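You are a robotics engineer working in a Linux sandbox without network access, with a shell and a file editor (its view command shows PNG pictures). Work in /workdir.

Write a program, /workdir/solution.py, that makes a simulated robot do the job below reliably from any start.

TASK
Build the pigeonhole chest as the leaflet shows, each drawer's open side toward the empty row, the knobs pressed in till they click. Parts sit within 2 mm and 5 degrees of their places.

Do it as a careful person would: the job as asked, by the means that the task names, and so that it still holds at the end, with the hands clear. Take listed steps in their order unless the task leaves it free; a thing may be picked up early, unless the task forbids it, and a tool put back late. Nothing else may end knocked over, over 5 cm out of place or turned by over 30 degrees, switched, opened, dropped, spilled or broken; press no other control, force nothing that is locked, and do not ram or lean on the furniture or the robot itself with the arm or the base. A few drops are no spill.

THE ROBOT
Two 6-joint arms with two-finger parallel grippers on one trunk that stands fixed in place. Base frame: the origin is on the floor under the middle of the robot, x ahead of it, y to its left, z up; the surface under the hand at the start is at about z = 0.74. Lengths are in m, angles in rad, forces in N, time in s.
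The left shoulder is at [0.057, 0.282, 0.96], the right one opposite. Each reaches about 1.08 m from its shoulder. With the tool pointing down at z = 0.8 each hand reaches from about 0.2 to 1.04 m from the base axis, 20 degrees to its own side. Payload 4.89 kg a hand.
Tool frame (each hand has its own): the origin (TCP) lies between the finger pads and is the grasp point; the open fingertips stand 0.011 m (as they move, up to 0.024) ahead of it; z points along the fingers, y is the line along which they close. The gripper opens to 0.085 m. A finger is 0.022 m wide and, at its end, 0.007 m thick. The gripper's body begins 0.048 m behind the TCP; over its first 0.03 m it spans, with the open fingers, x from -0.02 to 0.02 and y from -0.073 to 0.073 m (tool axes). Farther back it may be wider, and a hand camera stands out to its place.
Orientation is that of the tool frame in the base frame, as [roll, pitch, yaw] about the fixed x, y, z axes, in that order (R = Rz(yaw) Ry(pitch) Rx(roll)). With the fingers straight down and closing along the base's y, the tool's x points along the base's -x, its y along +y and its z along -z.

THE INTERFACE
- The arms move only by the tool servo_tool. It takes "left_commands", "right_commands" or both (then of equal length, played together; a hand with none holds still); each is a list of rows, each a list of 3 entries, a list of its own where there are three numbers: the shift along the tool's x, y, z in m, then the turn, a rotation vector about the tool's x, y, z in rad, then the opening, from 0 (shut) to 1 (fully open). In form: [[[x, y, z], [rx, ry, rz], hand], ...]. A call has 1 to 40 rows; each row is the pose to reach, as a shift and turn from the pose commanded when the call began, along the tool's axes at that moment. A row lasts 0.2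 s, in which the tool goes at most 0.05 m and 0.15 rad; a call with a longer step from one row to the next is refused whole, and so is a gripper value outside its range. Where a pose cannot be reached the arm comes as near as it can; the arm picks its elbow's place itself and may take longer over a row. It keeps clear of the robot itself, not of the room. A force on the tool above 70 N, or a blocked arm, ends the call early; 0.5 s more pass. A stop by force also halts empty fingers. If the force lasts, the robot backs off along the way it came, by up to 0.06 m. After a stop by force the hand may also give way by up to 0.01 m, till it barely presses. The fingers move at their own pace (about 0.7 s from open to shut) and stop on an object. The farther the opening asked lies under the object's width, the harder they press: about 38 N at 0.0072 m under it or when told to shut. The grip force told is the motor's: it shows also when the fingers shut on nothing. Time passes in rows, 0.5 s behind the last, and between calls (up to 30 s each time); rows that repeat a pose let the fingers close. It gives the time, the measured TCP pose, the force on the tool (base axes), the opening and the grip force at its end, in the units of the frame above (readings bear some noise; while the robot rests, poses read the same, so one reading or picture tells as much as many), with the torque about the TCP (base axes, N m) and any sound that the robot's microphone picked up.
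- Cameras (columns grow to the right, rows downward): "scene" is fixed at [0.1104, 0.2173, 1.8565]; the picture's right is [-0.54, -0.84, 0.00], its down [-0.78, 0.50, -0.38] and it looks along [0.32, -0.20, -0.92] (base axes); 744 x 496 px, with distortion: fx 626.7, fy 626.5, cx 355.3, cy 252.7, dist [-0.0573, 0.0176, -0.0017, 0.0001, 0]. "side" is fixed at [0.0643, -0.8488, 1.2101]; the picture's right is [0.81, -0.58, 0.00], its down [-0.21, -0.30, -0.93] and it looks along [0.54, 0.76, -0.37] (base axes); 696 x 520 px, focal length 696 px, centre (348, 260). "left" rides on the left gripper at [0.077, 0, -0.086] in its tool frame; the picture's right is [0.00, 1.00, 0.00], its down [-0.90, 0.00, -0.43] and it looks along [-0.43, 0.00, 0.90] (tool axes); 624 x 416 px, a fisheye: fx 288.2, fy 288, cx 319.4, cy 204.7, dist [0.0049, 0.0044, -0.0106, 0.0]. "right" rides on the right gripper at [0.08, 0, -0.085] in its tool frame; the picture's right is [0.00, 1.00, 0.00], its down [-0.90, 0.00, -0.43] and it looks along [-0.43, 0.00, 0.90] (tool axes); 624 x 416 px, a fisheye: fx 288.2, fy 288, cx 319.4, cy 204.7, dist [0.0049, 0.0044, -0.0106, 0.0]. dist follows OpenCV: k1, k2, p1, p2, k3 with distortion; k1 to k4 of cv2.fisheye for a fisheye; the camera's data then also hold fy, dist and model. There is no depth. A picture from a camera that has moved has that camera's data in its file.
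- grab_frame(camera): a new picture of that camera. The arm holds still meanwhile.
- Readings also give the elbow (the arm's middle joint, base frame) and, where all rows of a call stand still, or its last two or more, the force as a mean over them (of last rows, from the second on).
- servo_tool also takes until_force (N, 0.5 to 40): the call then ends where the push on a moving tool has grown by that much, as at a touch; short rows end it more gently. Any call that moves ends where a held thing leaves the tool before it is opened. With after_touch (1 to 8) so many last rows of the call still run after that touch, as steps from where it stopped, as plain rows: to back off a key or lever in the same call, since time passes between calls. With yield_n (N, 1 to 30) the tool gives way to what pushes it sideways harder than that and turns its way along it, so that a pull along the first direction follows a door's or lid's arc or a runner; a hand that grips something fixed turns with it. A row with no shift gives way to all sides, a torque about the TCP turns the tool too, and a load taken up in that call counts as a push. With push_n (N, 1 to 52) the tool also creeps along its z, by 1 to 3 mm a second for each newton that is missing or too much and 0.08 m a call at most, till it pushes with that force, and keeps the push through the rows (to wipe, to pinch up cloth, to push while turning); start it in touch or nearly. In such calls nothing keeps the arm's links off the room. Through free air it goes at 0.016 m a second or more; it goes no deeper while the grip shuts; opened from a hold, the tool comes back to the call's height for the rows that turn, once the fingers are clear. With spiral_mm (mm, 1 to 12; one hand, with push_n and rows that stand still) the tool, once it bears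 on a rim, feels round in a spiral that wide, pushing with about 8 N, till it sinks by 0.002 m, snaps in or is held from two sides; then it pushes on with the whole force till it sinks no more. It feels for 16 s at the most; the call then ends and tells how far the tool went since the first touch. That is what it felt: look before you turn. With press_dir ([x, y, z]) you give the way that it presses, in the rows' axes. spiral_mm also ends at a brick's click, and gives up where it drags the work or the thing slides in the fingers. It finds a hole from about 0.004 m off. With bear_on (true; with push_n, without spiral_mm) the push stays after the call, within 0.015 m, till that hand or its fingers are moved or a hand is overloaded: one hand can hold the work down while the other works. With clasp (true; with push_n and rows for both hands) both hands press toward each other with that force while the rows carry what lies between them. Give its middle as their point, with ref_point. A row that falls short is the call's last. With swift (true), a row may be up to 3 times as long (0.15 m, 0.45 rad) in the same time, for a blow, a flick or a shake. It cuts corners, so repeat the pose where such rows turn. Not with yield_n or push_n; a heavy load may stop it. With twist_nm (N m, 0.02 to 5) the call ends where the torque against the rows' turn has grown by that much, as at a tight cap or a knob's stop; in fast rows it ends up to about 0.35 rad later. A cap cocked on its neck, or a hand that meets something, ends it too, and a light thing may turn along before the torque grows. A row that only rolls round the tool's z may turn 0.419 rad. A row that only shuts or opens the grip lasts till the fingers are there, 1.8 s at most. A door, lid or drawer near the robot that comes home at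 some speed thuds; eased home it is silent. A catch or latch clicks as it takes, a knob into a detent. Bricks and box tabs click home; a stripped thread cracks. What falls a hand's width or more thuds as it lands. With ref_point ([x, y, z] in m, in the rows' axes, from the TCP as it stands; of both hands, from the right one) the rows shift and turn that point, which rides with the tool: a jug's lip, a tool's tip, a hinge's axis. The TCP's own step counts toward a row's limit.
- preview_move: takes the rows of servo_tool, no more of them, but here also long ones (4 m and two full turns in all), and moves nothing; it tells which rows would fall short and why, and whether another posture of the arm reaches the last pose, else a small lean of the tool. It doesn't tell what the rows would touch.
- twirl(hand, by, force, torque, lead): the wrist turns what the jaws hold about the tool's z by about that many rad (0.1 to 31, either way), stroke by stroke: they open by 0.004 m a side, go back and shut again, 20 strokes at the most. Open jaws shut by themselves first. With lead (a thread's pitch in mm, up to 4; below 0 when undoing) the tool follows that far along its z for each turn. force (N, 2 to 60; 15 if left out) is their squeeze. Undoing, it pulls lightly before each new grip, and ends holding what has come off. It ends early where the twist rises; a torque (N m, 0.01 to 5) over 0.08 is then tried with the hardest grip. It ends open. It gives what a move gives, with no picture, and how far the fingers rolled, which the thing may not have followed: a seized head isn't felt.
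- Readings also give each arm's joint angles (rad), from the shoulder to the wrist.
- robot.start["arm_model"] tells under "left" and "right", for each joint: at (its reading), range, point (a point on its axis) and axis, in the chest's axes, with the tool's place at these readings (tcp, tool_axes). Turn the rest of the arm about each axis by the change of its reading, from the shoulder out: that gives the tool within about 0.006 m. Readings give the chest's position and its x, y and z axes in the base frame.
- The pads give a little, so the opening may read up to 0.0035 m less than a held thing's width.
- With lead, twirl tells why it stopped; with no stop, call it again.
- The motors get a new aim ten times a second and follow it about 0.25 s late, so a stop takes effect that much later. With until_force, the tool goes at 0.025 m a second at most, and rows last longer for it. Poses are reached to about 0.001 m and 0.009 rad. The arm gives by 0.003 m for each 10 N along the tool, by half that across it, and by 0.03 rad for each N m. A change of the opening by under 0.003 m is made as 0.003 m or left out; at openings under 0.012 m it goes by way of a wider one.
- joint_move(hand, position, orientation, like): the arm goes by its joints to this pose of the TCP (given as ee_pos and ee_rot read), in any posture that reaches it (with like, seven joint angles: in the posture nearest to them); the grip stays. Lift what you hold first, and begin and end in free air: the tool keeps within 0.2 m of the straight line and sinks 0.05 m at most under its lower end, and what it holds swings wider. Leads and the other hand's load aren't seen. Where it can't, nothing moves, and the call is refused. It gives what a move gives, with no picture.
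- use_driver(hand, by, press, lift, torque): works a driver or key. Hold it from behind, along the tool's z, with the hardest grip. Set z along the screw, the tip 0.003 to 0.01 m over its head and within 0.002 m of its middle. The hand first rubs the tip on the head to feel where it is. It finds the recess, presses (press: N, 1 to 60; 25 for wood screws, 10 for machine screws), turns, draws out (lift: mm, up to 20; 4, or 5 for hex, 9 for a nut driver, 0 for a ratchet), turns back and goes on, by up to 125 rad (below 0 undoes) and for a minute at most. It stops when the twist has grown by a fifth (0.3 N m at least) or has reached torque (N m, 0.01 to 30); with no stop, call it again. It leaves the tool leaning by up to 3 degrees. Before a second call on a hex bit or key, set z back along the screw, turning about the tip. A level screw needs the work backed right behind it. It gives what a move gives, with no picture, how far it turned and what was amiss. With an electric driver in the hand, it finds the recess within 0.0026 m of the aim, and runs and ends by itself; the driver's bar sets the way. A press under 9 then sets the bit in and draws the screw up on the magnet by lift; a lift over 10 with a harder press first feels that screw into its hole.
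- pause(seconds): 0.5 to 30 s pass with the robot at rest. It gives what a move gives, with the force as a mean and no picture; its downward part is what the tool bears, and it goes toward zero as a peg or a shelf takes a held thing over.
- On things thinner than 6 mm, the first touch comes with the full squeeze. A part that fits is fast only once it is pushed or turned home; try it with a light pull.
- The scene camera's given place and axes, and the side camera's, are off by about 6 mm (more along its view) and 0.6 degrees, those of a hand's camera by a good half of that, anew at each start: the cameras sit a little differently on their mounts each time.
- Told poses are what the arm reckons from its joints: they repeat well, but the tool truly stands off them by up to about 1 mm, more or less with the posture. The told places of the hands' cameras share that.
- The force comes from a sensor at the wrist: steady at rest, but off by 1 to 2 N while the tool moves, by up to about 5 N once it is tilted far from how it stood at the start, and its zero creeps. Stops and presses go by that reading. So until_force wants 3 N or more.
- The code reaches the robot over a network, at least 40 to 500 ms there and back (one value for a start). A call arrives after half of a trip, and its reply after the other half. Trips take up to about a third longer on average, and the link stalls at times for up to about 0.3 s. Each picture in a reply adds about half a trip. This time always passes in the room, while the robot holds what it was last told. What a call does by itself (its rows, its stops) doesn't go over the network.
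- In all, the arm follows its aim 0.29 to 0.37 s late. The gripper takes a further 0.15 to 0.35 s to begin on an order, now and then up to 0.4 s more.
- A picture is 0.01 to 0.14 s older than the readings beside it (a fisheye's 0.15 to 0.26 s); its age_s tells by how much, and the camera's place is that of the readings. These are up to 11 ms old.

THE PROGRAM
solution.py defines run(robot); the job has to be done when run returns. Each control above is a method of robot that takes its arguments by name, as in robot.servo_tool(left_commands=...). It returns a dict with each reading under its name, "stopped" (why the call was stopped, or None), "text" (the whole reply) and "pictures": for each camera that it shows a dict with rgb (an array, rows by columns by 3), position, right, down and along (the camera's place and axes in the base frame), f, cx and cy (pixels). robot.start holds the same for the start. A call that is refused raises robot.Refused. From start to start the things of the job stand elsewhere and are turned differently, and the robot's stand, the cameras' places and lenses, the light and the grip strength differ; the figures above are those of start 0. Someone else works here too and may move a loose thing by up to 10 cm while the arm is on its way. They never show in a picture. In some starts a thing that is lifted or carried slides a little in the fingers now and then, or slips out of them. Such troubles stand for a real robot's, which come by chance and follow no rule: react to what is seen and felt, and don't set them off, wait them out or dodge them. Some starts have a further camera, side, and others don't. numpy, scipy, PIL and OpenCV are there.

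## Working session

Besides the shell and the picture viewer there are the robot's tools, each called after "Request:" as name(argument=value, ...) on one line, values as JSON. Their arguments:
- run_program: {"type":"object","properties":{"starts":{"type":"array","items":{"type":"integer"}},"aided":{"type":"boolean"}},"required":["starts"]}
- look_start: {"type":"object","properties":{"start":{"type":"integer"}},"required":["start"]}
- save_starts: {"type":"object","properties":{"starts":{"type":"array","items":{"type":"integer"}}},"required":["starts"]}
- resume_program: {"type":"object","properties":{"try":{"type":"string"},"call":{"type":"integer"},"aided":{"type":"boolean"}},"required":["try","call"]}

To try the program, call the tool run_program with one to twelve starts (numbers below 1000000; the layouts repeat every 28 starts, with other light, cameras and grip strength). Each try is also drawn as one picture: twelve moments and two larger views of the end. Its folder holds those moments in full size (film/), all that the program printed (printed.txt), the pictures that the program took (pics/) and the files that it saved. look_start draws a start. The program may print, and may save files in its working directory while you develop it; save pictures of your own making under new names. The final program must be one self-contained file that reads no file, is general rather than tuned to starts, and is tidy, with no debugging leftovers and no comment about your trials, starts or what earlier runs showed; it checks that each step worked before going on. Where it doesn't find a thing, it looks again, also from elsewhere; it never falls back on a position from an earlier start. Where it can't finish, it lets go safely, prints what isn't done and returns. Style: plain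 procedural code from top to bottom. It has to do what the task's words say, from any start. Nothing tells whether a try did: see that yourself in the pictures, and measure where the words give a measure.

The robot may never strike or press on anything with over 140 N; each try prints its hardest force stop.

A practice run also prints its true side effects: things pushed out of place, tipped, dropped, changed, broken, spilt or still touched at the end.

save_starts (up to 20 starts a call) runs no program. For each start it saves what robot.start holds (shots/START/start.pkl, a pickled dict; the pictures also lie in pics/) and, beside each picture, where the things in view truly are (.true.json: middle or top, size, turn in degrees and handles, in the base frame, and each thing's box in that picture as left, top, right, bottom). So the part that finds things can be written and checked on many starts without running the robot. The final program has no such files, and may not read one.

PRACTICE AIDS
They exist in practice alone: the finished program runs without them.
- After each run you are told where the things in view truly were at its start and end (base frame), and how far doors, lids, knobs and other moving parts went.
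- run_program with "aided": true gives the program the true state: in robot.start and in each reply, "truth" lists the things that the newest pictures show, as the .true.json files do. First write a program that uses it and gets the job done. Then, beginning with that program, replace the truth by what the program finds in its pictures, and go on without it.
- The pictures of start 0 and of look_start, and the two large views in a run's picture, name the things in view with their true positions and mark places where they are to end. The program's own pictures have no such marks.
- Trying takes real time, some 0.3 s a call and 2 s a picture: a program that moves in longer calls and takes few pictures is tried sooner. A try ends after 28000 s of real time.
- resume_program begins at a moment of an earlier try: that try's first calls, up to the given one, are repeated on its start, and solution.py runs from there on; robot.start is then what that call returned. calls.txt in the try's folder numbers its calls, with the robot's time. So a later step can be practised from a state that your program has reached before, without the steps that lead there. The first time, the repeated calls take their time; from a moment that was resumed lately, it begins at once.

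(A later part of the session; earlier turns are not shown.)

View /workdir/v/m0.png

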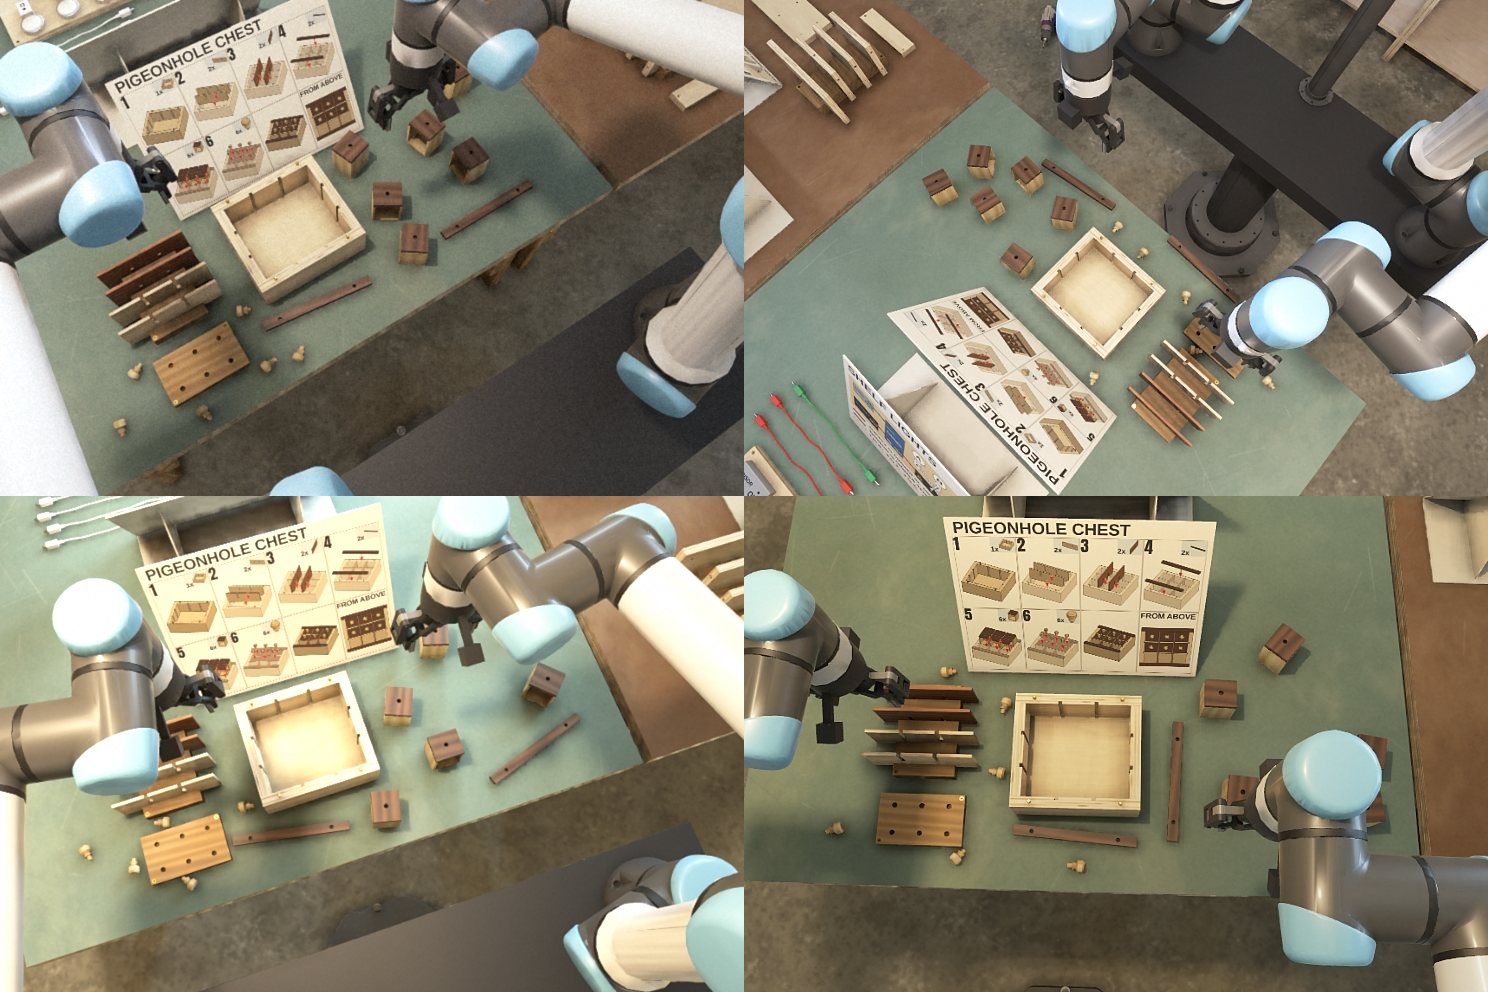

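View /workdir/v/m1.png

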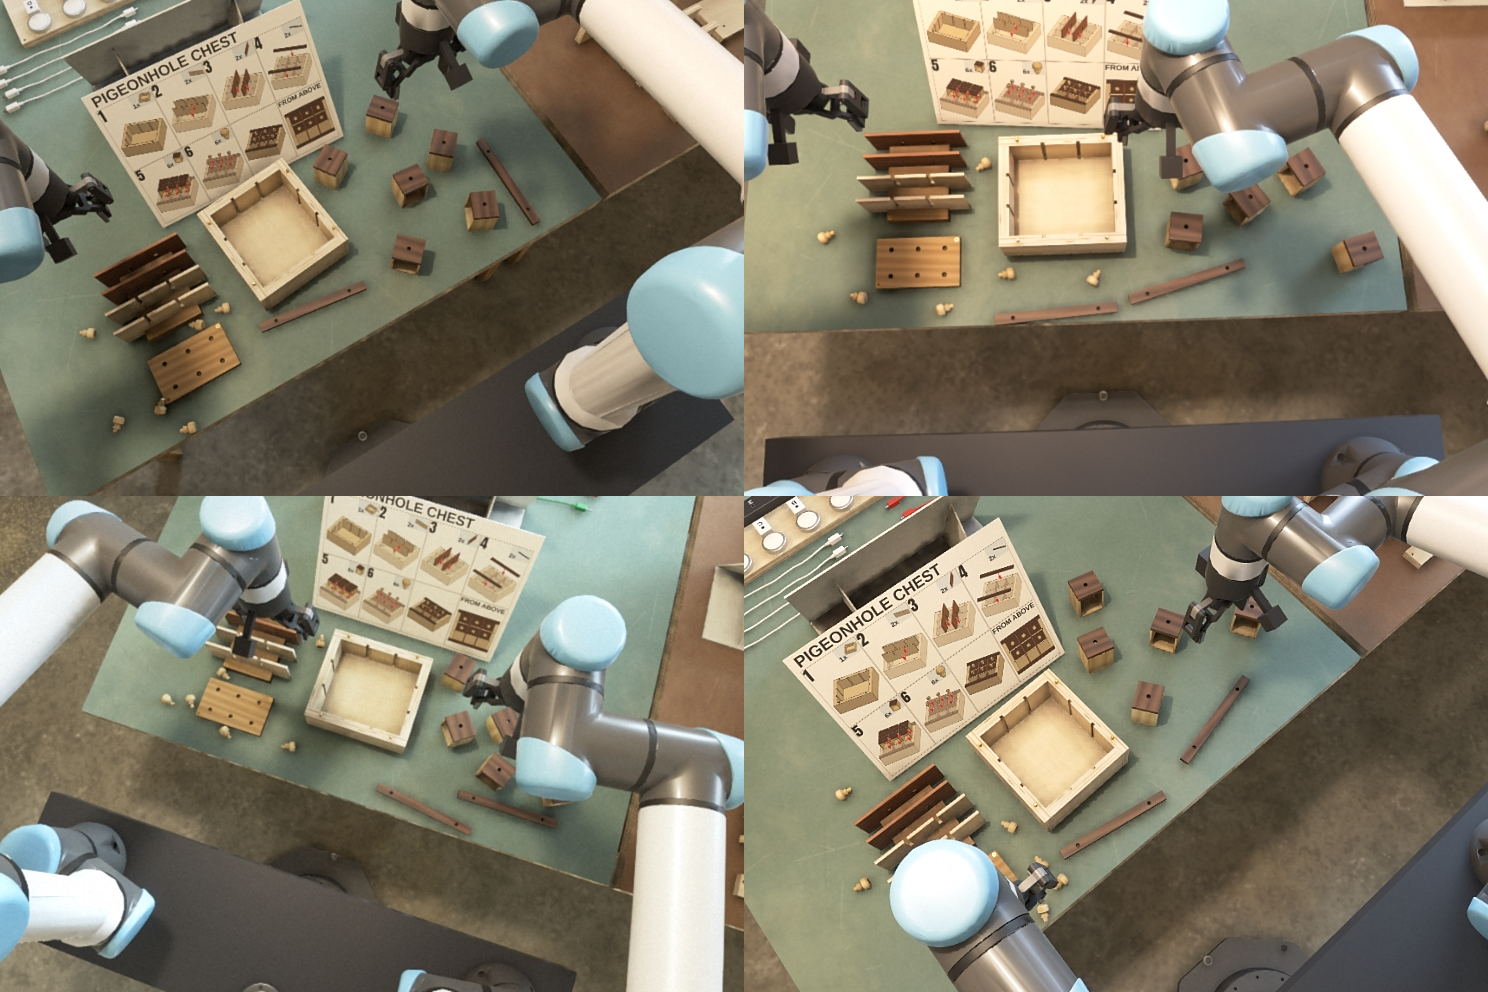

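```bash
cd /workdir; python3 - <<'E'
import json,glob,pickle
import numpy as np
for i in range(20):
    s=pickle.load(open(f'shots/{i}/start.pkl','rb'))
    th={}
    for f in glob.glob(f'shots/{i}/pics/*.true.json'):
        for t in json.load(open(f))['things']:
            th[(t['name'],tuple(t['centre']))]=t
    print('start',i,list(s['pictures']),s['left_ee_pos'],s['right_ee_pos'],s['chest position'], np.round(s['pictures']['scene']['position'],2), s['pictures']['left']['f'],s['pictures']['left']['rgb'].shape)
    by={}
    for (n,c),t in sorted(th.items()):
        by.setdefault(n,[]).append(t)
    for n,l in by.items():
        print('   ',n,l[0]['size'],' '.join(f"({t['centre'][0]:.3f},{t['centre'][1]:.3f},{t['centre'][2]:.3f},{t['yaw']:.0f})" if k==0 else f"({t['centre'][0]:.3f},{t['centre'][1]:.3f},{t['yaw']:.0f})" for k,t in enumerate(l)))
E
```

```text
start 0 ['scene', 'right', 'left', 'side'] [0.5842, 0.2737, 1.101] [0.5694, -0.1739, 1.0123] [-0.0001, -0.0, 0.9599] [0.11 0.22 1.86] 288.2 (416, 624, 3)
    edge strip [0.216, 0.018, 0.01] (0.441,-0.300,0.745,-89) (0.450,0.085,-96)
    maple knob [0.02, 0.02, 0.029] (0.384,0.161,0.750,-52) (0.396,0.217,-83) (0.509,0.426,-63)
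    pigeonhole case [0.216, 0.198, 0.085] (0.596,0.060,0.782,-89)
    slotted shelf [0.188, 0.006, 0.07] (0.560,0.320,0.781,-90) (0.600,0.320,-90)
    slotted upright [0.17, 0.006, 0.07] (0.640,0.320,0.781,-90) (0.680,0.320,-90)
    small drawer [0.055, 0.049, 0.07] (0.445,-0.122,0.775,-35) (0.537,-0.316,-178) (0.547,-0.129,-122) (0.636,-0.280,-167) (0.673,-0.124,108) (0.717,-0.413,95)
start 1 ['scene', 'right', 'left', 'side'] [0.6296, 0.1985, 1.0249] [0.5128, -0.226, 1.0633] [0.0, -0.0001, 0.9601] [0.84 0.11 1.84] 288.2 (416, 624, 3)
    edge strip [0.216, 0.018, 0.01] (0.458,0.084,0.745,88) (0.501,-0.281,-82)
    maple knob [0.02, 0.02, 0.029] (0.522,-0.132,0.750,3) (0.540,0.099,35) (0.617,0.192,124)
    pigeonhole case [0.216, 0.198, 0.085] (0.675,-0.050,0.782,-90)
    slotted shelf [0.188, 0.006, 0.07] (0.660,0.220,0.781,-90) (0.700,0.220,-90)
    slotted upright [0.17, 0.006, 0.07] (0.740,0.220,0.781,-90) (0.780,0.220,-90)
    small drawer [0.055, 0.049, 0.07] (0.578,-0.374,0.775,86) (0.587,-0.239,32) (0.630,-0.484,-141) (0.697,-0.389,-11) (0.745,-0.506,-17) (0.745,-0.235,-82)
start 2 ['scene', 'right', 'left', 'side'] [0.5201, 0.2096, 1.1059] [0.5321, -0.1766, 1.0708] [-0.0, 0.0, 0.9601] [0.18 0.06 1.92] 288.2 (416, 624, 3)
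    edge strip [0.216, 0.018, 0.01] (0.379,0.128,0.745,-100) (0.387,-0.362,-72)
    maple knob [0.02, 0.02, 0.029] (0.350,0.330,0.750,40) (0.459,0.497,-163) (0.583,0.440,5)
    pigeonhole case [0.216, 0.198, 0.085] (0.525,0.050,0.782,-90)
    slotted shelf [0.188, 0.006, 0.07] (0.510,0.320,0.781,-90) (0.550,0.320,-90)
    slotted upright [0.17, 0.006, 0.07] (0.590,0.320,0.781,-90) (0.630,0.320,-90)
    small drawer [0.055, 0.049, 0.07] (0.361,-0.047,0.775,-13) (0.432,-0.186,-90) (0.492,-0.412,-134) (0.538,-0.133,158) (0.650,-0.246,164) (0.651,-0.434,159)
start 3 ['scene', 'right', 'left', 'side'] [0.6927, 0.2416, 1.0073] [0.5206, -0.2932, 1.0606] [-0.0, -0.0001, 0.9599] [ 0.39 -0.1   1.87] 288.2 (416, 624, 3)
    edge strip [0.216, 0.018, 0.01] (0.540,-0.049,0.745,-94) (0.642,-0.222,-3)
    maple knob [0.02, 0.02, 0.029] (0.488,-0.052,0.750,87) (0.649,0.094,80) (0.772,0.086,162)
    pigeonhole case [0.216, 0.198, 0.085] (0.675,-0.050,0.782,-90)
    slotted shelf [0.188, 0.006, 0.07] (0.660,0.220,0.781,-90) (0.700,0.220,-90)
    slotted upright [0.17, 0.006, 0.07] (0.740,0.220,0.781,-90) (0.780,0.220,-90)
    small drawer [0.055, 0.049, 0.07] (0.590,-0.535,0.775,96) (0.611,-0.328,-6) (0.637,-0.430,122) (0.686,-0.550,-10) (0.785,-0.296,88) (0.884,-0.412,-39)
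start 4 ['scene', 'right', 'left', 'side'] [0.6366, 0.2419, 1.059] [0.5883, -0.3154, 1.0818] [0.0001, 0.0002, 0.96] [0.16 0.05 1.84] 288.2 (416, 624, 3)
    edge strip [0.216, 0.018, 0.01] (0.445,-0.024,0.745,-97) (0.477,-0.500,-2)
    maple knob [0.02, 0.02, 0.029] (0.417,0.305,0.753,101) (0.427,0.389,138) (0.526,0.129,77)
    pigeonhole case [0.216, 0.198, 0.085] (0.601,-0.026,0.782,-173)
    slotted shelf [0.188, 0.006, 0.07] (0.560,0.220,0.781,-90) (0.600,0.220,-90)
    slotted upright [0.17, 0.006, 0.07] (0.640,0.220,0.781,-90) (0.680,0.220,-90)
    small drawer [0.055, 0.049, 0.07] (0.435,-0.227,0.775,-134) (0.439,-0.401,155) (0.557,-0.307,-93) (0.592,-0.408,137) (0.673,-0.192,124) (0.723,-0.343,40)
start 5 ['scene', 'right', 'left', 'side'] [0.5788, 0.3554, 1.0915] [0.5535, -0.0872, 1.0706] [-0.0001, 0.0001, 0.96] [0.22 0.01 1.88] 288.2 (416, 624, 3)
    edge strip [0.216, 0.018, 0.01] (0.362,0.077,0.745,-86) (0.411,-0.158,-74)
    maple knob [0.02, 0.02, 0.029] (0.423,0.006,0.750,-37) (0.434,0.162,98) (0.639,0.205,125)
    pigeonhole case [0.216, 0.198, 0.085] (0.568,0.058,0.782,-90)
    slotted shelf [0.188, 0.006, 0.07] (0.560,0.320,0.781,-90) (0.600,0.320,-90)
    slotted upright [0.17, 0.006, 0.07] (0.640,0.320,0.781,-90) (0.680,0.320,-90)
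    small drawer [0.055, 0.049, 0.07] (0.445,-0.455,0.775,-75) (0.494,-0.153,-98) (0.544,-0.267,-146) (0.596,-0.370,-151) (0.613,-0.160,-161) (0.733,-0.234,-33)
start 6 ['scene', 'right', 'left', 'side'] [0.54, 0.1506, 1.0799] [0.5111, -0.2312, 1.1077] [0.0002, 0.0, 0.96] [ 0.24 -0.08  1.86] 288.2 (416, 624, 3)
    edge strip [0.216, 0.018, 0.01] (0.378,-0.185,0.745,82) (0.432,-0.353,91)
    maple knob [0.02, 0.02, 0.029] (0.427,0.415,0.750,-109) (0.440,0.366,-145) (0.663,0.142,10)
    pigeonhole case [0.216, 0.198, 0.085] (0.575,0.000,0.782,-90)
    slotted shelf [0.188, 0.006, 0.07] (0.560,0.270,0.781,-90) (0.600,0.270,-90)
    slotted upright [0.17, 0.006, 0.07] (0.640,0.270,0.781,-90) (0.680,0.270,-90)
    small drawer [0.055, 0.049, 0.07] (0.493,-0.302,0.775,-111) (0.496,-0.435,-153) (0.555,-0.202,-145) (0.595,-0.293,42) (0.677,-0.168,-12) (0.694,-0.402,-162)
start 7 ['scene', 'right', 'left', 'side'] [0.4869, 0.2774, 1.1108] [0.6509, -0.2405, 1.0126] [-0.0001, -0.0002, 0.96] [0.36 0.22 1.84] 288.2 (416, 624, 3)
    edge strip [0.216, 0.018, 0.01] (0.555,0.052,0.745,-99) (0.587,-0.231,-77)
    maple knob [0.02, 0.02, 0.029] (0.536,0.192,0.750,98) (0.585,0.197,1) (0.675,0.199,26)
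    pigeonhole case [0.216, 0.198, 0.085] (0.734,0.058,0.782,-177)
    slotted shelf [0.188, 0.006, 0.07] (0.710,0.320,0.781,-90) (0.750,0.320,-90)
    slotted upright [0.17, 0.006, 0.07] (0.790,0.320,0.781,-90) (0.830,0.320,-90)
    small drawer [0.055, 0.049, 0.07] (0.686,-0.141,0.775,-54) (0.699,-0.421,-149) (0.779,-0.274,-151) (0.797,-0.453,-19) (0.836,-0.139,76) (0.947,-0.207,-103)
start 8 ['scene', 'right', 'left', 'side'] [0.4966, 0.37, 1.0379] [0.5793, -0.1744, 1.064] [-0.0001, 0.0001, 0.9601] [0.15 0.04 1.88] 288.2 (416, 624, 3)
    edge strip [0.216, 0.018, 0.01] (0.442,0.165,0.745,-89) (0.460,-0.309,-52)
    maple knob [0.02, 0.02, 0.029] (0.490,0.536,0.750,20) (0.523,0.262,-107) (0.604,0.539,163)
    pigeonhole case [0.216, 0.198, 0.085] (0.583,0.093,0.782,-90)
    slotted shelf [0.188, 0.006, 0.07] (0.560,0.370,0.781,-90) (0.600,0.370,-90)
    slotted upright [0.17, 0.006, 0.07] (0.640,0.370,0.781,-90) (0.680,0.370,-90)
    small drawer [0.055, 0.049, 0.07] (0.490,-0.069,0.775,170) (0.536,-0.158,-173) (0.604,-0.064,160) (0.707,-0.161,-23) (0.746,-0.366,-171) (0.752,-0.258,18)
start 9 ['scene', 'right', 'left', 'side'] [0.541, 0.1464, 1.0871] [0.5281, -0.2715, 1.1069] [0.0001, 0.0001, 0.96] [ 0.96 -0.12  1.87] 288.2 (416, 624, 3)
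    edge strip [0.216, 0.018, 0.01] (0.488,-0.326,0.745,-96) (0.531,-0.039,-78)
    maple knob [0.02, 0.02, 0.029] (0.540,0.348,0.750,-32) (0.609,0.068,3) (0.679,0.344,120)
    pigeonhole case [0.216, 0.198, 0.085] (0.690,-0.081,0.782,-83)
    slotted shelf [0.188, 0.006, 0.07] (0.660,0.170,0.781,-90) (0.700,0.170,-90)
    slotted upright [0.17, 0.006, 0.07] (0.740,0.170,0.781,-90) (0.780,0.170,-90)
    small drawer [0.055, 0.049, 0.07] (0.560,-0.548,0.775,135) (0.561,-0.252,89) (0.668,-0.272,12) (0.677,-0.421,-105) (0.765,-0.623,143) (0.799,-0.417,-94)
start 10 ['scene', 'right', 'left', 'side'] [0.4955, 0.2622, 1.0439] [0.6401, -0.1386, 1.035] [-0.0002, 0.0, 0.9601] [ 0.86 -0.11  1.85] 288.2 (416, 624, 3)
    edge strip [0.216, 0.018, 0.01] (0.502,0.100,0.745,-116) (0.505,-0.259,-73)
    maple knob [0.02, 0.02, 0.029] (0.521,0.466,0.750,156) (0.612,0.259,154) (0.832,0.366,96)
    pigeonhole case [0.216, 0.198, 0.085] (0.676,0.070,0.782,-93)
    slotted shelf [0.188, 0.006, 0.07] (0.660,0.370,0.781,-90) (0.700,0.370,-90)
    slotted upright [0.17, 0.006, 0.07] (0.740,0.370,0.781,-90) (0.780,0.370,-90)
    small drawer [0.055, 0.049, 0.07] (0.588,-0.224,0.775,91) (0.664,-0.108,-76) (0.708,-0.248,9) (0.757,-0.378,-33) (0.850,-0.287,-64) (0.861,-0.205,-18)
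start 11 ['scene', 'right', 'left', 'side'] [0.5318, 0.1782, 1.0862] [0.6539, -0.3268, 1.0523] [-0.0, 0.0001, 0.9598] [ 0.36 -0.15  1.88] 288.2 (416, 624, 3)
    edge strip [0.216, 0.018, 0.01] (0.486,-0.002,0.745,-91) (0.492,-0.407,102)
    maple knob [0.02, 0.02, 0.029] (0.497,0.144,0.750,8) (0.640,0.140,-157) (0.743,0.419,62)
    pigeonhole case [0.216, 0.198, 0.085] (0.710,-0.019,0.782,-96)
    slotted shelf [0.188, 0.006, 0.07] (0.660,0.270,0.781,-90) (0.700,0.270,-90)
    slotted upright [0.17, 0.006, 0.07] (0.740,0.270,0.781,-90) (0.780,0.270,-90)
    small drawer [0.055, 0.049, 0.07] (0.560,-0.189,0.775,-80) (0.590,-0.343,-119) (0.624,-0.430,-76) (0.687,-0.197,73) (0.786,-0.245,157) (0.854,-0.409,-144)
start 12 ['scene', 'right', 'left', 'side'] [0.6848, 0.3444, 1.0063] [0.6104, -0.2592, 1.0246] [-0.0, 0.0001, 0.96] [0.76 0.05 1.87] 288.2 (416, 624, 3)
    edge strip [0.216, 0.018, 0.01] (0.516,-0.329,0.745,-93) (0.560,0.045,-87)
    maple knob [0.02, 0.02, 0.029] (0.502,0.107,0.750,43) (0.695,0.145,26) (0.750,0.389,84)
    pigeonhole case [0.216, 0.198, 0.085] (0.695,-0.012,0.782,-89)
    slotted shelf [0.188, 0.006, 0.07] (0.660,0.270,0.781,-90) (0.700,0.270,-90)
    slotted upright [0.17, 0.006, 0.07] (0.740,0.270,0.781,-90) (0.780,0.270,-90)
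    small drawer [0.055, 0.049, 0.07] (0.582,-0.199,0.775,176) (0.647,-0.297,51) (0.649,-0.474,-121) (0.672,-0.385,179) (0.753,-0.191,-73) (0.908,-0.346,27)
start 13 ['scene', 'right', 'left', 'side'] [0.5643, 0.2344, 1.0493] [0.6556, -0.3472, 1.0432] [-0.0001, 0.0001, 0.9599] [ 0.37 -0.12  1.81] 288.2 (416, 624, 3)
    edge strip [0.216, 0.018, 0.01] (0.545,-0.295,0.745,-90) (0.687,0.093,-1)
    maple knob [0.02, 0.02, 0.029] (0.501,0.157,0.750,-113) (0.621,0.212,-24) (0.827,0.217,146)
    pigeonhole case [0.216, 0.198, 0.085] (0.675,-0.050,0.782,-90)
    slotted shelf [0.188, 0.006, 0.07] (0.660,0.220,0.781,-90) (0.700,0.220,-90)
    slotted upright [0.17, 0.006, 0.07] (0.740,0.220,0.781,-90) (0.780,0.220,-90)
    small drawer [0.055, 0.049, 0.07] (0.505,-0.080,0.775,71) (0.607,-0.294,38) (0.628,-0.393,45) (0.723,-0.445,153) (0.732,-0.221,-169) (0.882,-0.360,11)
start 14 ['scene', 'right', 'left', 'side'] [0.6271, 0.1082, 1.0391] [0.4621, -0.3724, 1.0194] [0.0001, -0.0, 0.96] [ 0.12 -0.03  1.86] 288.2 (416, 624, 3)
    edge strip [0.216, 0.018, 0.01] (0.346,-0.122,0.745,-101) (0.366,-0.416,81)
    maple knob [0.02, 0.02, 0.029] (0.337,0.069,0.750,40) (0.350,0.310,15) (0.439,0.291,155)
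    pigeonhole case [0.216, 0.198, 0.085] (0.516,-0.106,0.782,-98)
    slotted shelf [0.188, 0.006, 0.07] (0.510,0.170,0.781,-90) (0.550,0.170,-90)
    slotted upright [0.17, 0.006, 0.07] (0.590,0.170,0.781,-90) (0.630,0.170,-90)
    small drawer [0.055, 0.049, 0.07] (0.463,-0.542,0.775,47) (0.523,-0.450,91) (0.580,-0.284,-51) (0.637,-0.392,-18) (0.639,-0.589,5) (0.723,-0.416,-160)
start 15 ['scene', 'right', 'left', 'side'] [0.5273, 0.1919, 1.0987] [0.6449, -0.3906, 1.0531] [0.0, -0.0001, 0.96] [ 0.21 -0.11  1.89] 288.2 (416, 624, 3)
    edge strip [0.216, 0.018, 0.01] (0.365,-0.314,0.745,-96) (0.367,0.017,-110)
    maple knob [0.02, 0.02, 0.029] (0.385,0.311,0.750,139) (0.446,0.113,-71) (0.471,0.243,-64)
    pigeonhole case [0.216, 0.198, 0.085] (0.525,-0.050,0.782,-90)
    slotted shelf [0.188, 0.006, 0.07] (0.510,0.220,0.781,-90) (0.550,0.220,-90)
    slotted upright [0.17, 0.006, 0.07] (0.590,0.220,0.781,-90) (0.630,0.220,-90)
    small drawer [0.055, 0.049, 0.07] (0.386,-0.527,0.775,1) (0.444,-0.317,138) (0.551,-0.245,119) (0.561,-0.419,2) (0.613,-0.513,-153) (0.650,-0.361,136)
start 16 ['scene', 'right', 'left', 'side'] [0.5706, 0.3079, 1.0278] [0.7123, -0.3133, 1.0214] [-0.0, 0.0001, 0.9599] [ 0.22 -0.06  1.85] 288.2 (416, 624, 3)
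    edge strip [0.216, 0.018, 0.01] (0.453,-0.375,0.745,-97) (0.485,0.061,93)
    maple knob [0.02, 0.02, 0.029] (0.495,0.222,0.750,47) (0.502,0.465,-79) (0.824,0.296,162)
    pigeonhole case [0.216, 0.198, 0.085] (0.635,0.069,0.782,84)
    slotted shelf [0.188, 0.006, 0.07] (0.610,0.320,0.781,-90) (0.650,0.320,-90)
    slotted upright [0.17, 0.006, 0.07] (0.690,0.320,0.781,-90) (0.730,0.320,-90)
    small drawer [0.055, 0.049, 0.07] (0.508,-0.098,0.775,22) (0.544,-0.202,-171) (0.585,-0.400,21) (0.633,-0.281,-130) (0.640,-0.168,60) (0.812,-0.298,178)
start 17 ['scene', 'right', 'left', 'side'] [0.4892, 0.3774, 1.1039] [0.5448, -0.1299, 1.0763] [-0.0001, -0.0, 0.9601] [0.15 0.05 1.85] 288.2 (416, 624, 3)
    edge strip [0.216, 0.018, 0.01] (0.383,0.169,0.745,-93) (0.396,-0.085,83)
    maple knob [0.02, 0.02, 0.029] (0.526,0.239,0.750,-45) (0.545,0.511,173) (0.644,0.517,74)
    pigeonhole case [0.216, 0.198, 0.085] (0.603,0.079,0.782,8)
    slotted shelf [0.188, 0.006, 0.07] (0.560,0.370,0.781,-90) (0.600,0.370,-90)
    slotted upright [0.17, 0.006, 0.07] (0.640,0.370,0.781,-90) (0.680,0.370,-90)
    small drawer [0.055, 0.049, 0.07] (0.433,-0.321,0.775,-146) (0.550,-0.128,-63) (0.551,-0.273,47) (0.590,-0.372,-84) (0.661,-0.107,74) (0.737,-0.318,-85)
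start 18 ['scene', 'right', 'left', 'side'] [0.6095, 0.2838, 1.0703] [0.6299, -0.2993, 1.0723] [0.0, 0.0003, 0.9599] [ 0.32 -0.02  1.93] 288.2 (416, 624, 3)
    edge strip [0.216, 0.018, 0.01] (0.339,-0.328,0.745,-77) (0.348,-0.084,-92)
    maple knob [0.02, 0.02, 0.029] (0.338,0.079,0.750,78) (0.471,0.163,-38) (0.712,0.245,-13)
    pigeonhole case [0.216, 0.198, 0.085] (0.504,-0.010,0.782,178)
    slotted shelf [0.188, 0.006, 0.07] (0.510,0.220,0.781,-90) (0.550,0.220,-90)
    slotted upright [0.17, 0.006, 0.07] (0.590,0.220,0.781,-90) (0.630,0.220,-90)
    small drawer [0.055, 0.049, 0.07] (0.432,-0.390,0.775,-110) (0.484,-0.221,-120) (0.525,-0.402,77) (0.581,-0.565,-142) (0.600,-0.254,70) (0.641,-0.358,13)
start 19 ['scene', 'right', 'left', 'side'] [0.5696, 0.2983, 1.0584] [0.6435, -0.2841, 1.0632] [0.0001, 0.0, 0.9599] [0.3  0.02 1.87] 288.2 (416, 624, 3)
    edge strip [0.216, 0.018, 0.01] (0.470,-0.288,0.745,93) (0.542,0.009,92)
    maple knob [0.02, 0.02, 0.029] (0.428,0.219,0.749,124) (0.444,0.278,166) (0.770,0.195,-161)
    pigeonhole case [0.216, 0.198, 0.085] (0.670,-0.059,0.782,-90)
    slotted shelf [0.188, 0.006, 0.07] (0.610,0.220,0.781,-90) (0.650,0.220,-90)
    slotted upright [0.17, 0.006, 0.07] (0.690,0.220,0.781,-90) (0.730,0.220,-90)
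    small drawer [0.055, 0.049, 0.07] (0.481,-0.515,0.775,11) (0.543,-0.239,117) (0.582,-0.442,-140) (0.689,-0.475,-90) (0.711,-0.216,-73) (0.731,-0.352,87)
```

Request:
save_starts(starts=[20,21,22,23,24,25,26,27])

```text
shots/20: start.pkl, pics/000_scene.true.json, pics/000_right.true.json, pics/000_left.true.json, pics/000_side.true.json
shots/21: start.pkl, pics/000_scene.true.json, pics/000_right.true.json, pics/000_left.true.json, pics/000_side.true.json
shots/22: start.pkl, pics/000_scene.true.json, pics/000_right.true.json, pics/000_left.true.json, pics/000_side.true.json
shots/23: start.pkl, pics/000_scene.true.json, pics/000_right.true.json, pics/000_left.true.json, pics/000_side.true.json
shots/24: start.pkl, pics/000_scene.true.json, pics/000_right.true.json, pics/000_left.true.json, pics/000_side.true.json
shots/25: start.pkl, pics/000_scene.true.json, pics/000_right.true.json, pics/000_left.true.json, pics/000_side.true.json
shots/26: start.pkl, pics/000_scene.true.json, pics/000_right.true.json, pics/000_left.true.json, pics/000_side.true.json
shots/27: start.pkl, pics/000_scene.true.json, pics/000_right.true.json, pics/000_left.true.json, pics/000_side.true.json
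```

View /workdir/v/m4.png

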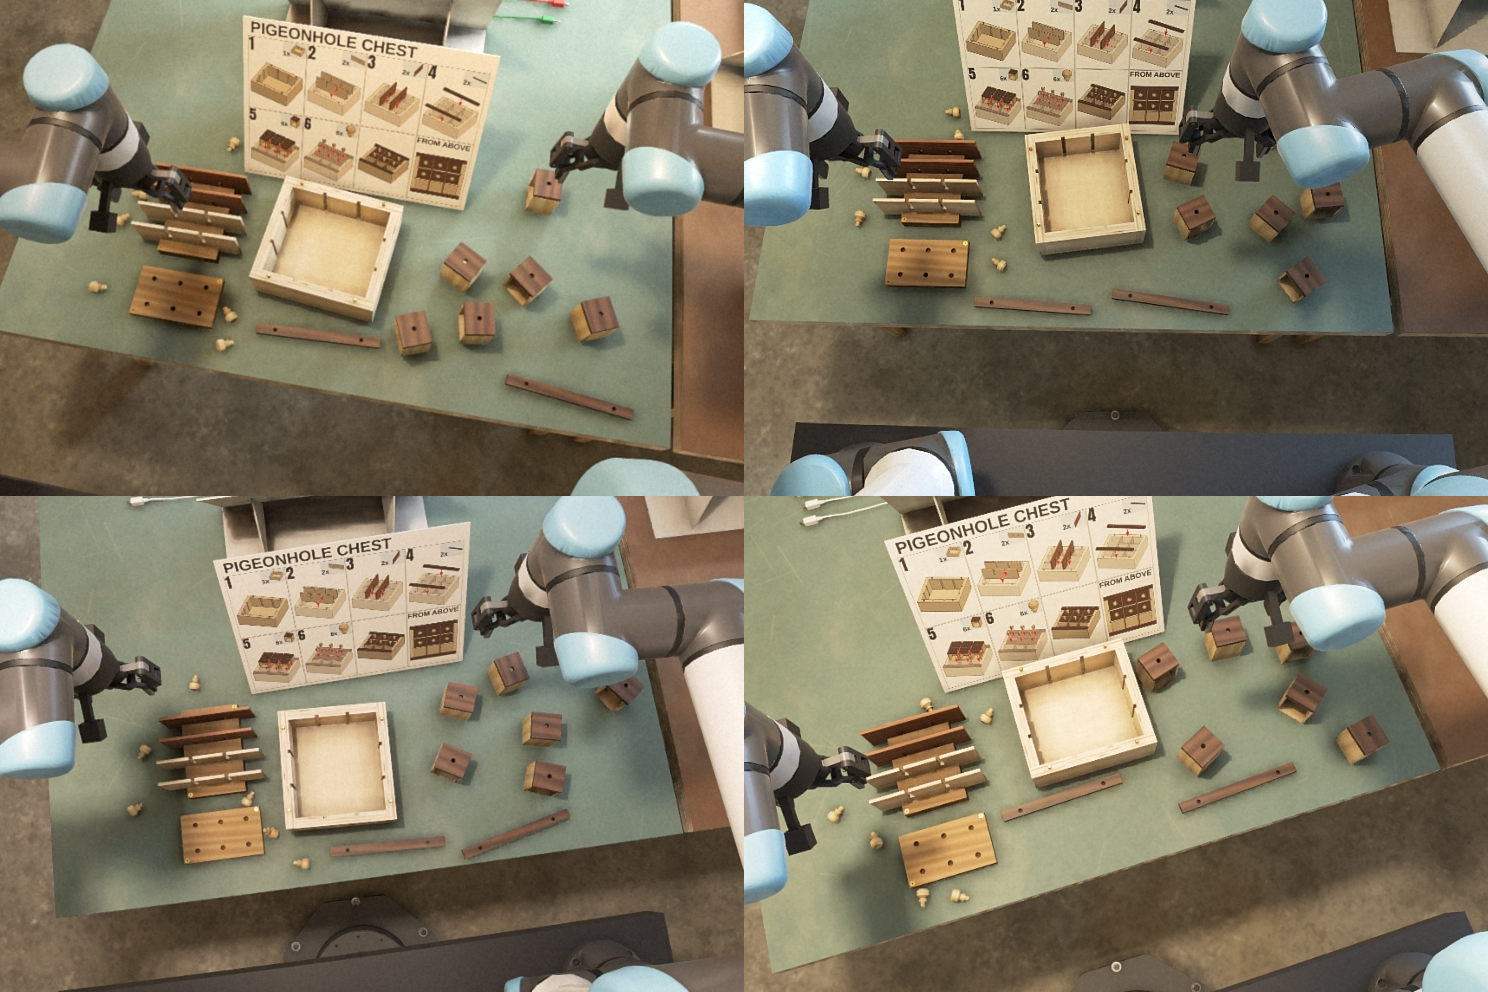

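View /workdir/v/m3.png

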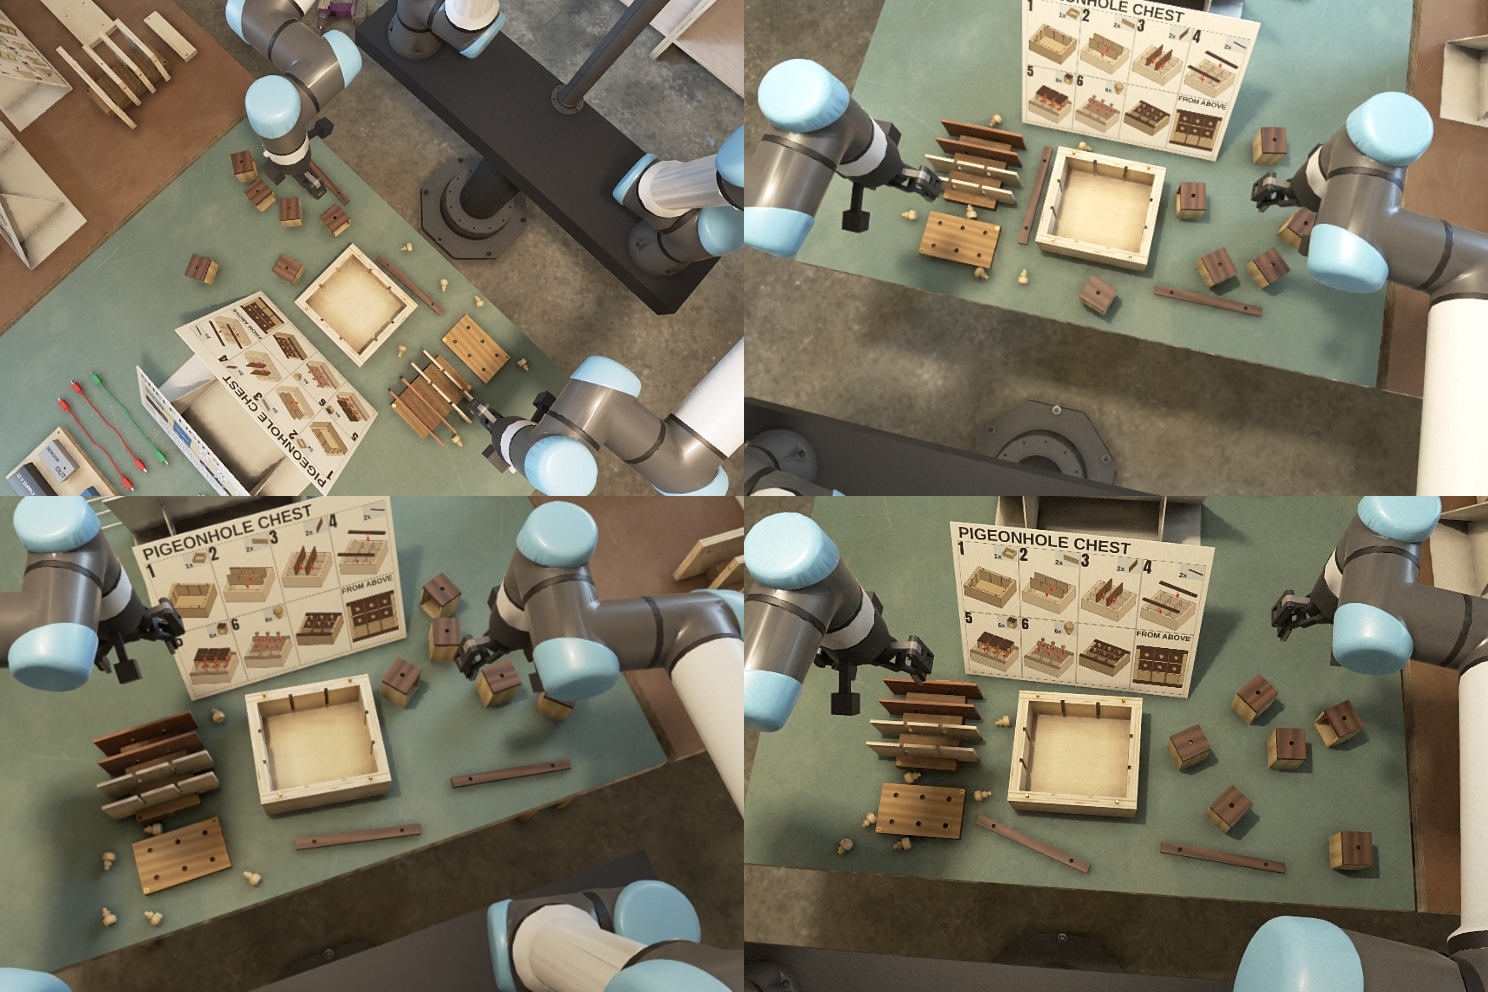

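```bash
cd /workdir; python3 - <<'E'
import json,glob,pickle
import numpy as np, cv2
for i in range(20,28):
    s=pickle.load(open(f'shots/{i}/start.pkl','rb'))
    th={}
    for f in glob.glob(f'shots/{i}/pics/*.true.json'):
        for t in json.load(open(f))['things']:
            th[(t['name'],tuple(t['centre']))]=t
    print('start',i,list(s['pictures']),s['left_ee_pos'],s['right_ee_pos'], np.round(s['pictures']['scene']['position'],2))
    by={}
    for (n,c),t in sorted(th.items()):
        by.setdefault(n,[]).append(t)
    for n,l in by.items():
        if 'upright' in n: continue
        print('   ',n,' '.join(f"({t['centre'][0]:.3f},{t['centre'][1]:.3f},{t['yaw']:.0f})" for k,t in enumerate(l)))
for k in range(5,7):
    ims=[cv2.imread(f'shots/{i}/pics/000_scene.png') for i in range(4*k,4*k+4)]
    cv2.imwrite(f'v/m{k}.png',np.vstack([np.hstack(ims[:2]),np.hstack(ims[2:])]))
E
```

```text
start 20 ['scene', 'right', 'left', 'side'] [0.5971, 0.1282, 1.0886] [0.5838, -0.3218, 1.0357] [ 0.72 -0.12  2.24]
    edge strip (0.504,-0.017,-104) (0.518,-0.415,-64)
    maple knob (0.586,0.093,89) (0.686,0.360,-52) (0.829,0.313,94)
    pigeonhole case (0.660,-0.055,-89)
    slotted shelf (0.660,0.220,-90) (0.700,0.220,-90)
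    small drawer (0.560,-0.247,73) (0.667,-0.318,-14) (0.668,-0.418,42) (0.796,-0.227,-84) (0.824,-0.454,153) (0.879,-0.339,53)
start 21 ['scene', 'right', 'left', 'side'] [0.5076, 0.2368, 1.0923] [0.5962, -0.1782, 1.0692] [0.91 0.01 1.89]
    edge strip (0.563,-0.035,81) (0.628,-0.363,-108)
    maple knob (0.539,0.116,47) (0.600,0.420,-45) (0.674,0.194,-167)
    pigeonhole case (0.759,0.035,-82)
    slotted shelf (0.710,0.270,-90) (0.750,0.270,-90)
    small drawer (0.597,-0.203,128) (0.724,-0.257,154) (0.781,-0.158,-74) (0.792,-0.505,110) (0.868,-0.268,23) (0.954,-0.439,63)
start 22 ['scene', 'right', 'left', 'side'] [0.5265, 0.1932, 1.0558] [0.5097, -0.2327, 1.1002] [ 0.76 -0.03  2.26]
    edge strip (0.429,-0.207,103) (0.539,-0.465,85)
    maple knob (0.380,0.247,-68) (0.466,0.140,-157) (0.844,0.254,173)
    pigeonhole case (0.575,0.000,-90)
    slotted shelf (0.560,0.270,-90) (0.600,0.270,-90)
    small drawer (0.538,-0.191,-31) (0.594,-0.314,-2) (0.626,-0.189,-92) (0.629,-0.411,63) (0.696,-0.300,175) (0.804,-0.357,143)
start 23 ['scene', 'right', 'left', 'side'] [0.6021, 0.2429, 1.0493] [0.6184, -0.1995, 1.1101] [ 0.14 -0.05  1.9 ]
    edge strip (0.379,-0.230,86) (0.420,0.025,-89)
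    maple knob (0.379,0.173,-70) (0.384,0.234,-109) (0.717,0.272,124)
    pigeonhole case (0.555,0.015,-87)
    slotted shelf (0.560,0.270,-90) (0.600,0.270,-90)
    small drawer (0.473,-0.336,-25) (0.507,-0.191,-6) (0.576,-0.446,98) (0.617,-0.287,-94) (0.662,-0.176,3) (0.669,-0.478,-17)
start 24 ['scene', 'right', 'left', 'side'] [0.5476, 0.1193, 1.0519] [0.6965, -0.4004, 1.0653] [ 0.33 -0.17  1.84]
    edge strip (0.491,-0.018,-91) (0.500,-0.413,-93)
    maple knob (0.550,0.045,-73) (0.583,0.342,-174) (0.627,0.058,143)
    pigeonhole case (0.699,-0.137,82)
    slotted shelf (0.660,0.170,-90) (0.700,0.170,-90)
    small drawer (0.509,-0.194,57) (0.605,-0.502,-20) (0.699,-0.540,-51) (0.720,-0.359,122) (0.820,-0.365,-139) (0.926,-0.377,-81)
start 25 ['scene', 'right', 'left', 'side'] [0.5727, 0.2681, 1.0235] [0.5481, -0.1158, 1.1021] [0.25 0.05 1.9 ]
    edge strip (0.385,-0.198,92) (0.419,0.060,-95)
    maple knob (0.367,0.273,17) (0.492,0.180,59) (0.728,0.253,10)
    pigeonhole case (0.579,0.029,-73)
    slotted shelf (0.560,0.270,-90) (0.600,0.270,-90)
    small drawer (0.415,-0.373,108) (0.454,-0.189,-23) (0.562,-0.505,-66) (0.573,-0.403,-67) (0.599,-0.176,91) (0.724,-0.269,-180)
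start 26 ['scene', 'right', 'left', 'side'] [0.5806, 0.2523, 1.0707] [0.5883, -0.3306, 1.1054] [ 0.29 -0.13  1.85]
    edge strip (0.444,-0.297,-88) (0.472,-0.059,-91)
    maple knob (0.423,0.186,136) (0.444,0.333,-77) (0.624,0.371,144)
    pigeonhole case (0.630,-0.040,-77)
    slotted shelf (0.610,0.220,-90) (0.650,0.220,-90)
    small drawer (0.517,-0.224,124) (0.523,-0.479,-84) (0.608,-0.395,142) (0.680,-0.268,-165) (0.722,-0.386,120) (0.863,-0.374,-171)
start 27 ['scene', 'right', 'left', 'side'] [0.5267, 0.1912, 1.0536] [0.5398, -0.2535, 1.0291] [ 0.61 -0.23  2.24]
    edge strip (0.435,0.055,91) (0.500,-0.357,75)
    maple knob (0.439,0.342,65) (0.488,0.046,-66) (0.571,0.288,-119)
    pigeonhole case (0.617,-0.005,-92)
    slotted shelf (0.610,0.270,-90) (0.650,0.270,-90)
    small drawer (0.460,-0.110,113) (0.609,-0.216,41) (0.629,-0.372,10) (0.703,-0.168,-156) (0.782,-0.466,-167) (0.887,-0.359,32)
```

View /workdir/v/m5.png

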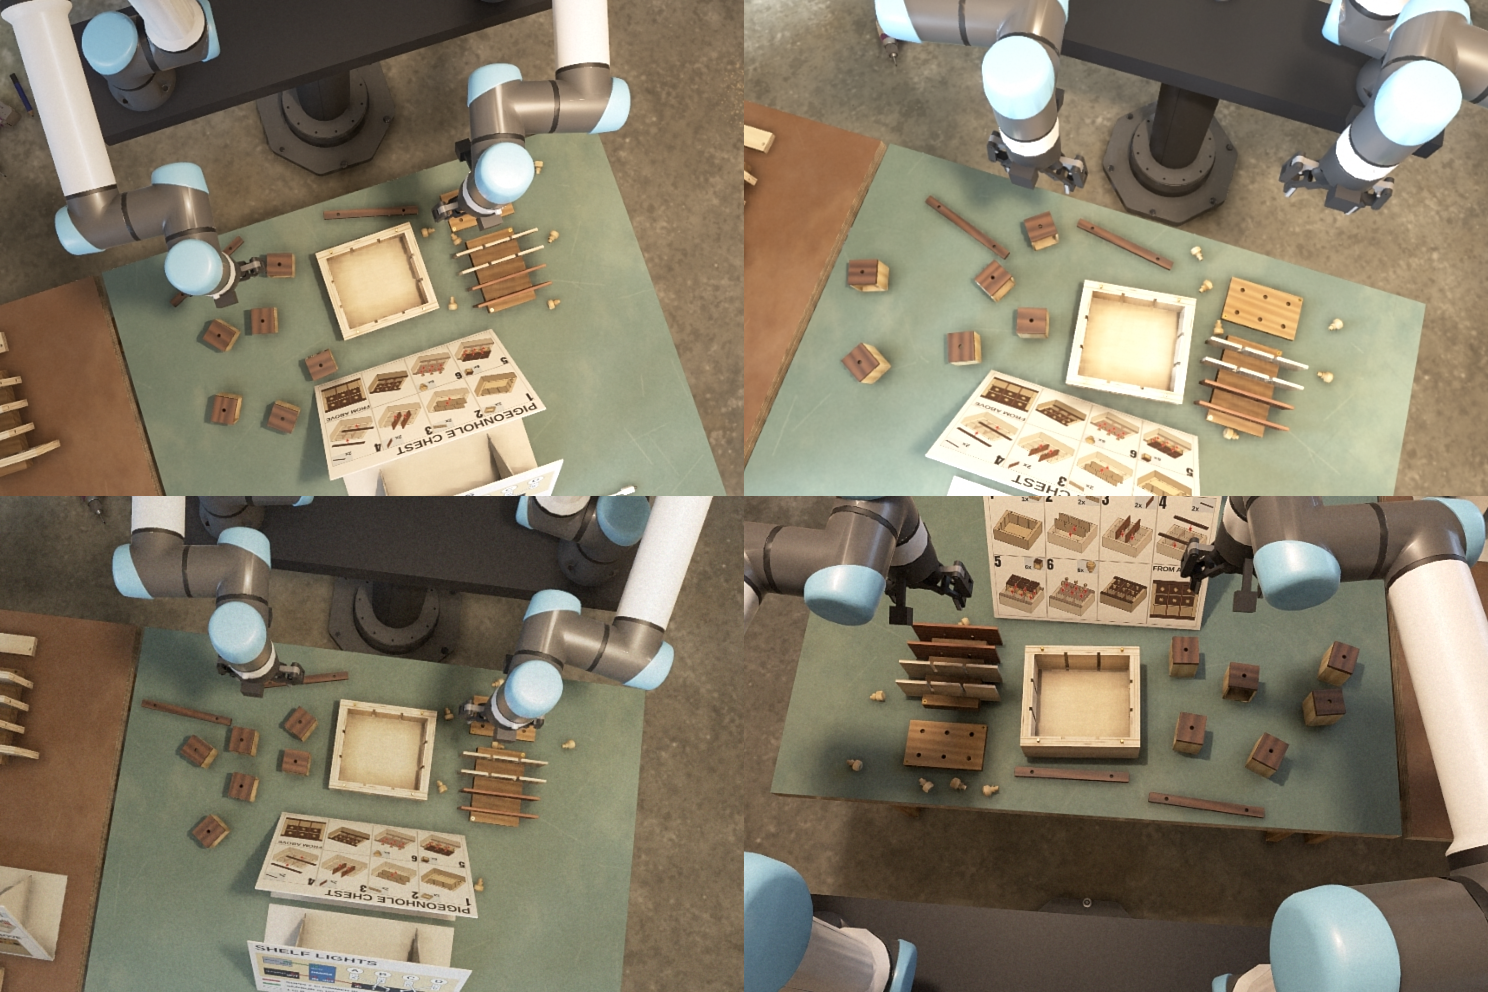

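Request:
look_start(start=4)

```text
time_s: 0.0
left_ee_pos: [0.6366, 0.2419, 1.059]
left_ee_rot: [3.141, 0.0, -3.14]
left_wrist_force: [0.0, 0.0, 0.0]
left_torque: [0.0, 0.0, 0.0]
left_grip_width: 0.0851
left_gripper_force: 0.0
left_joint angles: [0.077, 0.244, 0.0, 1.51, 1.754, 1.571, 0.077]
left_elbow: [0.162, 0.4049, 1.3719]
right_ee_pos: [0.5883, -0.3154, 1.0818]
right_ee_rot: [3.142, 0.0, -3.14]
right_wrist_force: [0.0, 0.0, 0.0]
right_torque: [0.0, 0.0, 0.0]
right_grip_width: 0.0851
right_gripper_force: 0.0
right_joint angles: [-0.056, 0.08, 0.0, 1.644, 1.723, 1.571, -0.058]
right_elbow: [0.0952, -0.415, 1.3839]
chest position: [0.0001, 0.0002, 0.96]
chest axes: [[1.0, 0.0004, 0.0], [-0.0004, 1.0, 0.0], [0.0, 0.0, 1.0]]
pictures: runs/004_start4/pics/000_scene.png, runs/004_start4/pics/000_right.png, runs/004_start4/pics/000_left.png, runs/004_start4/pics/000_side.png
```

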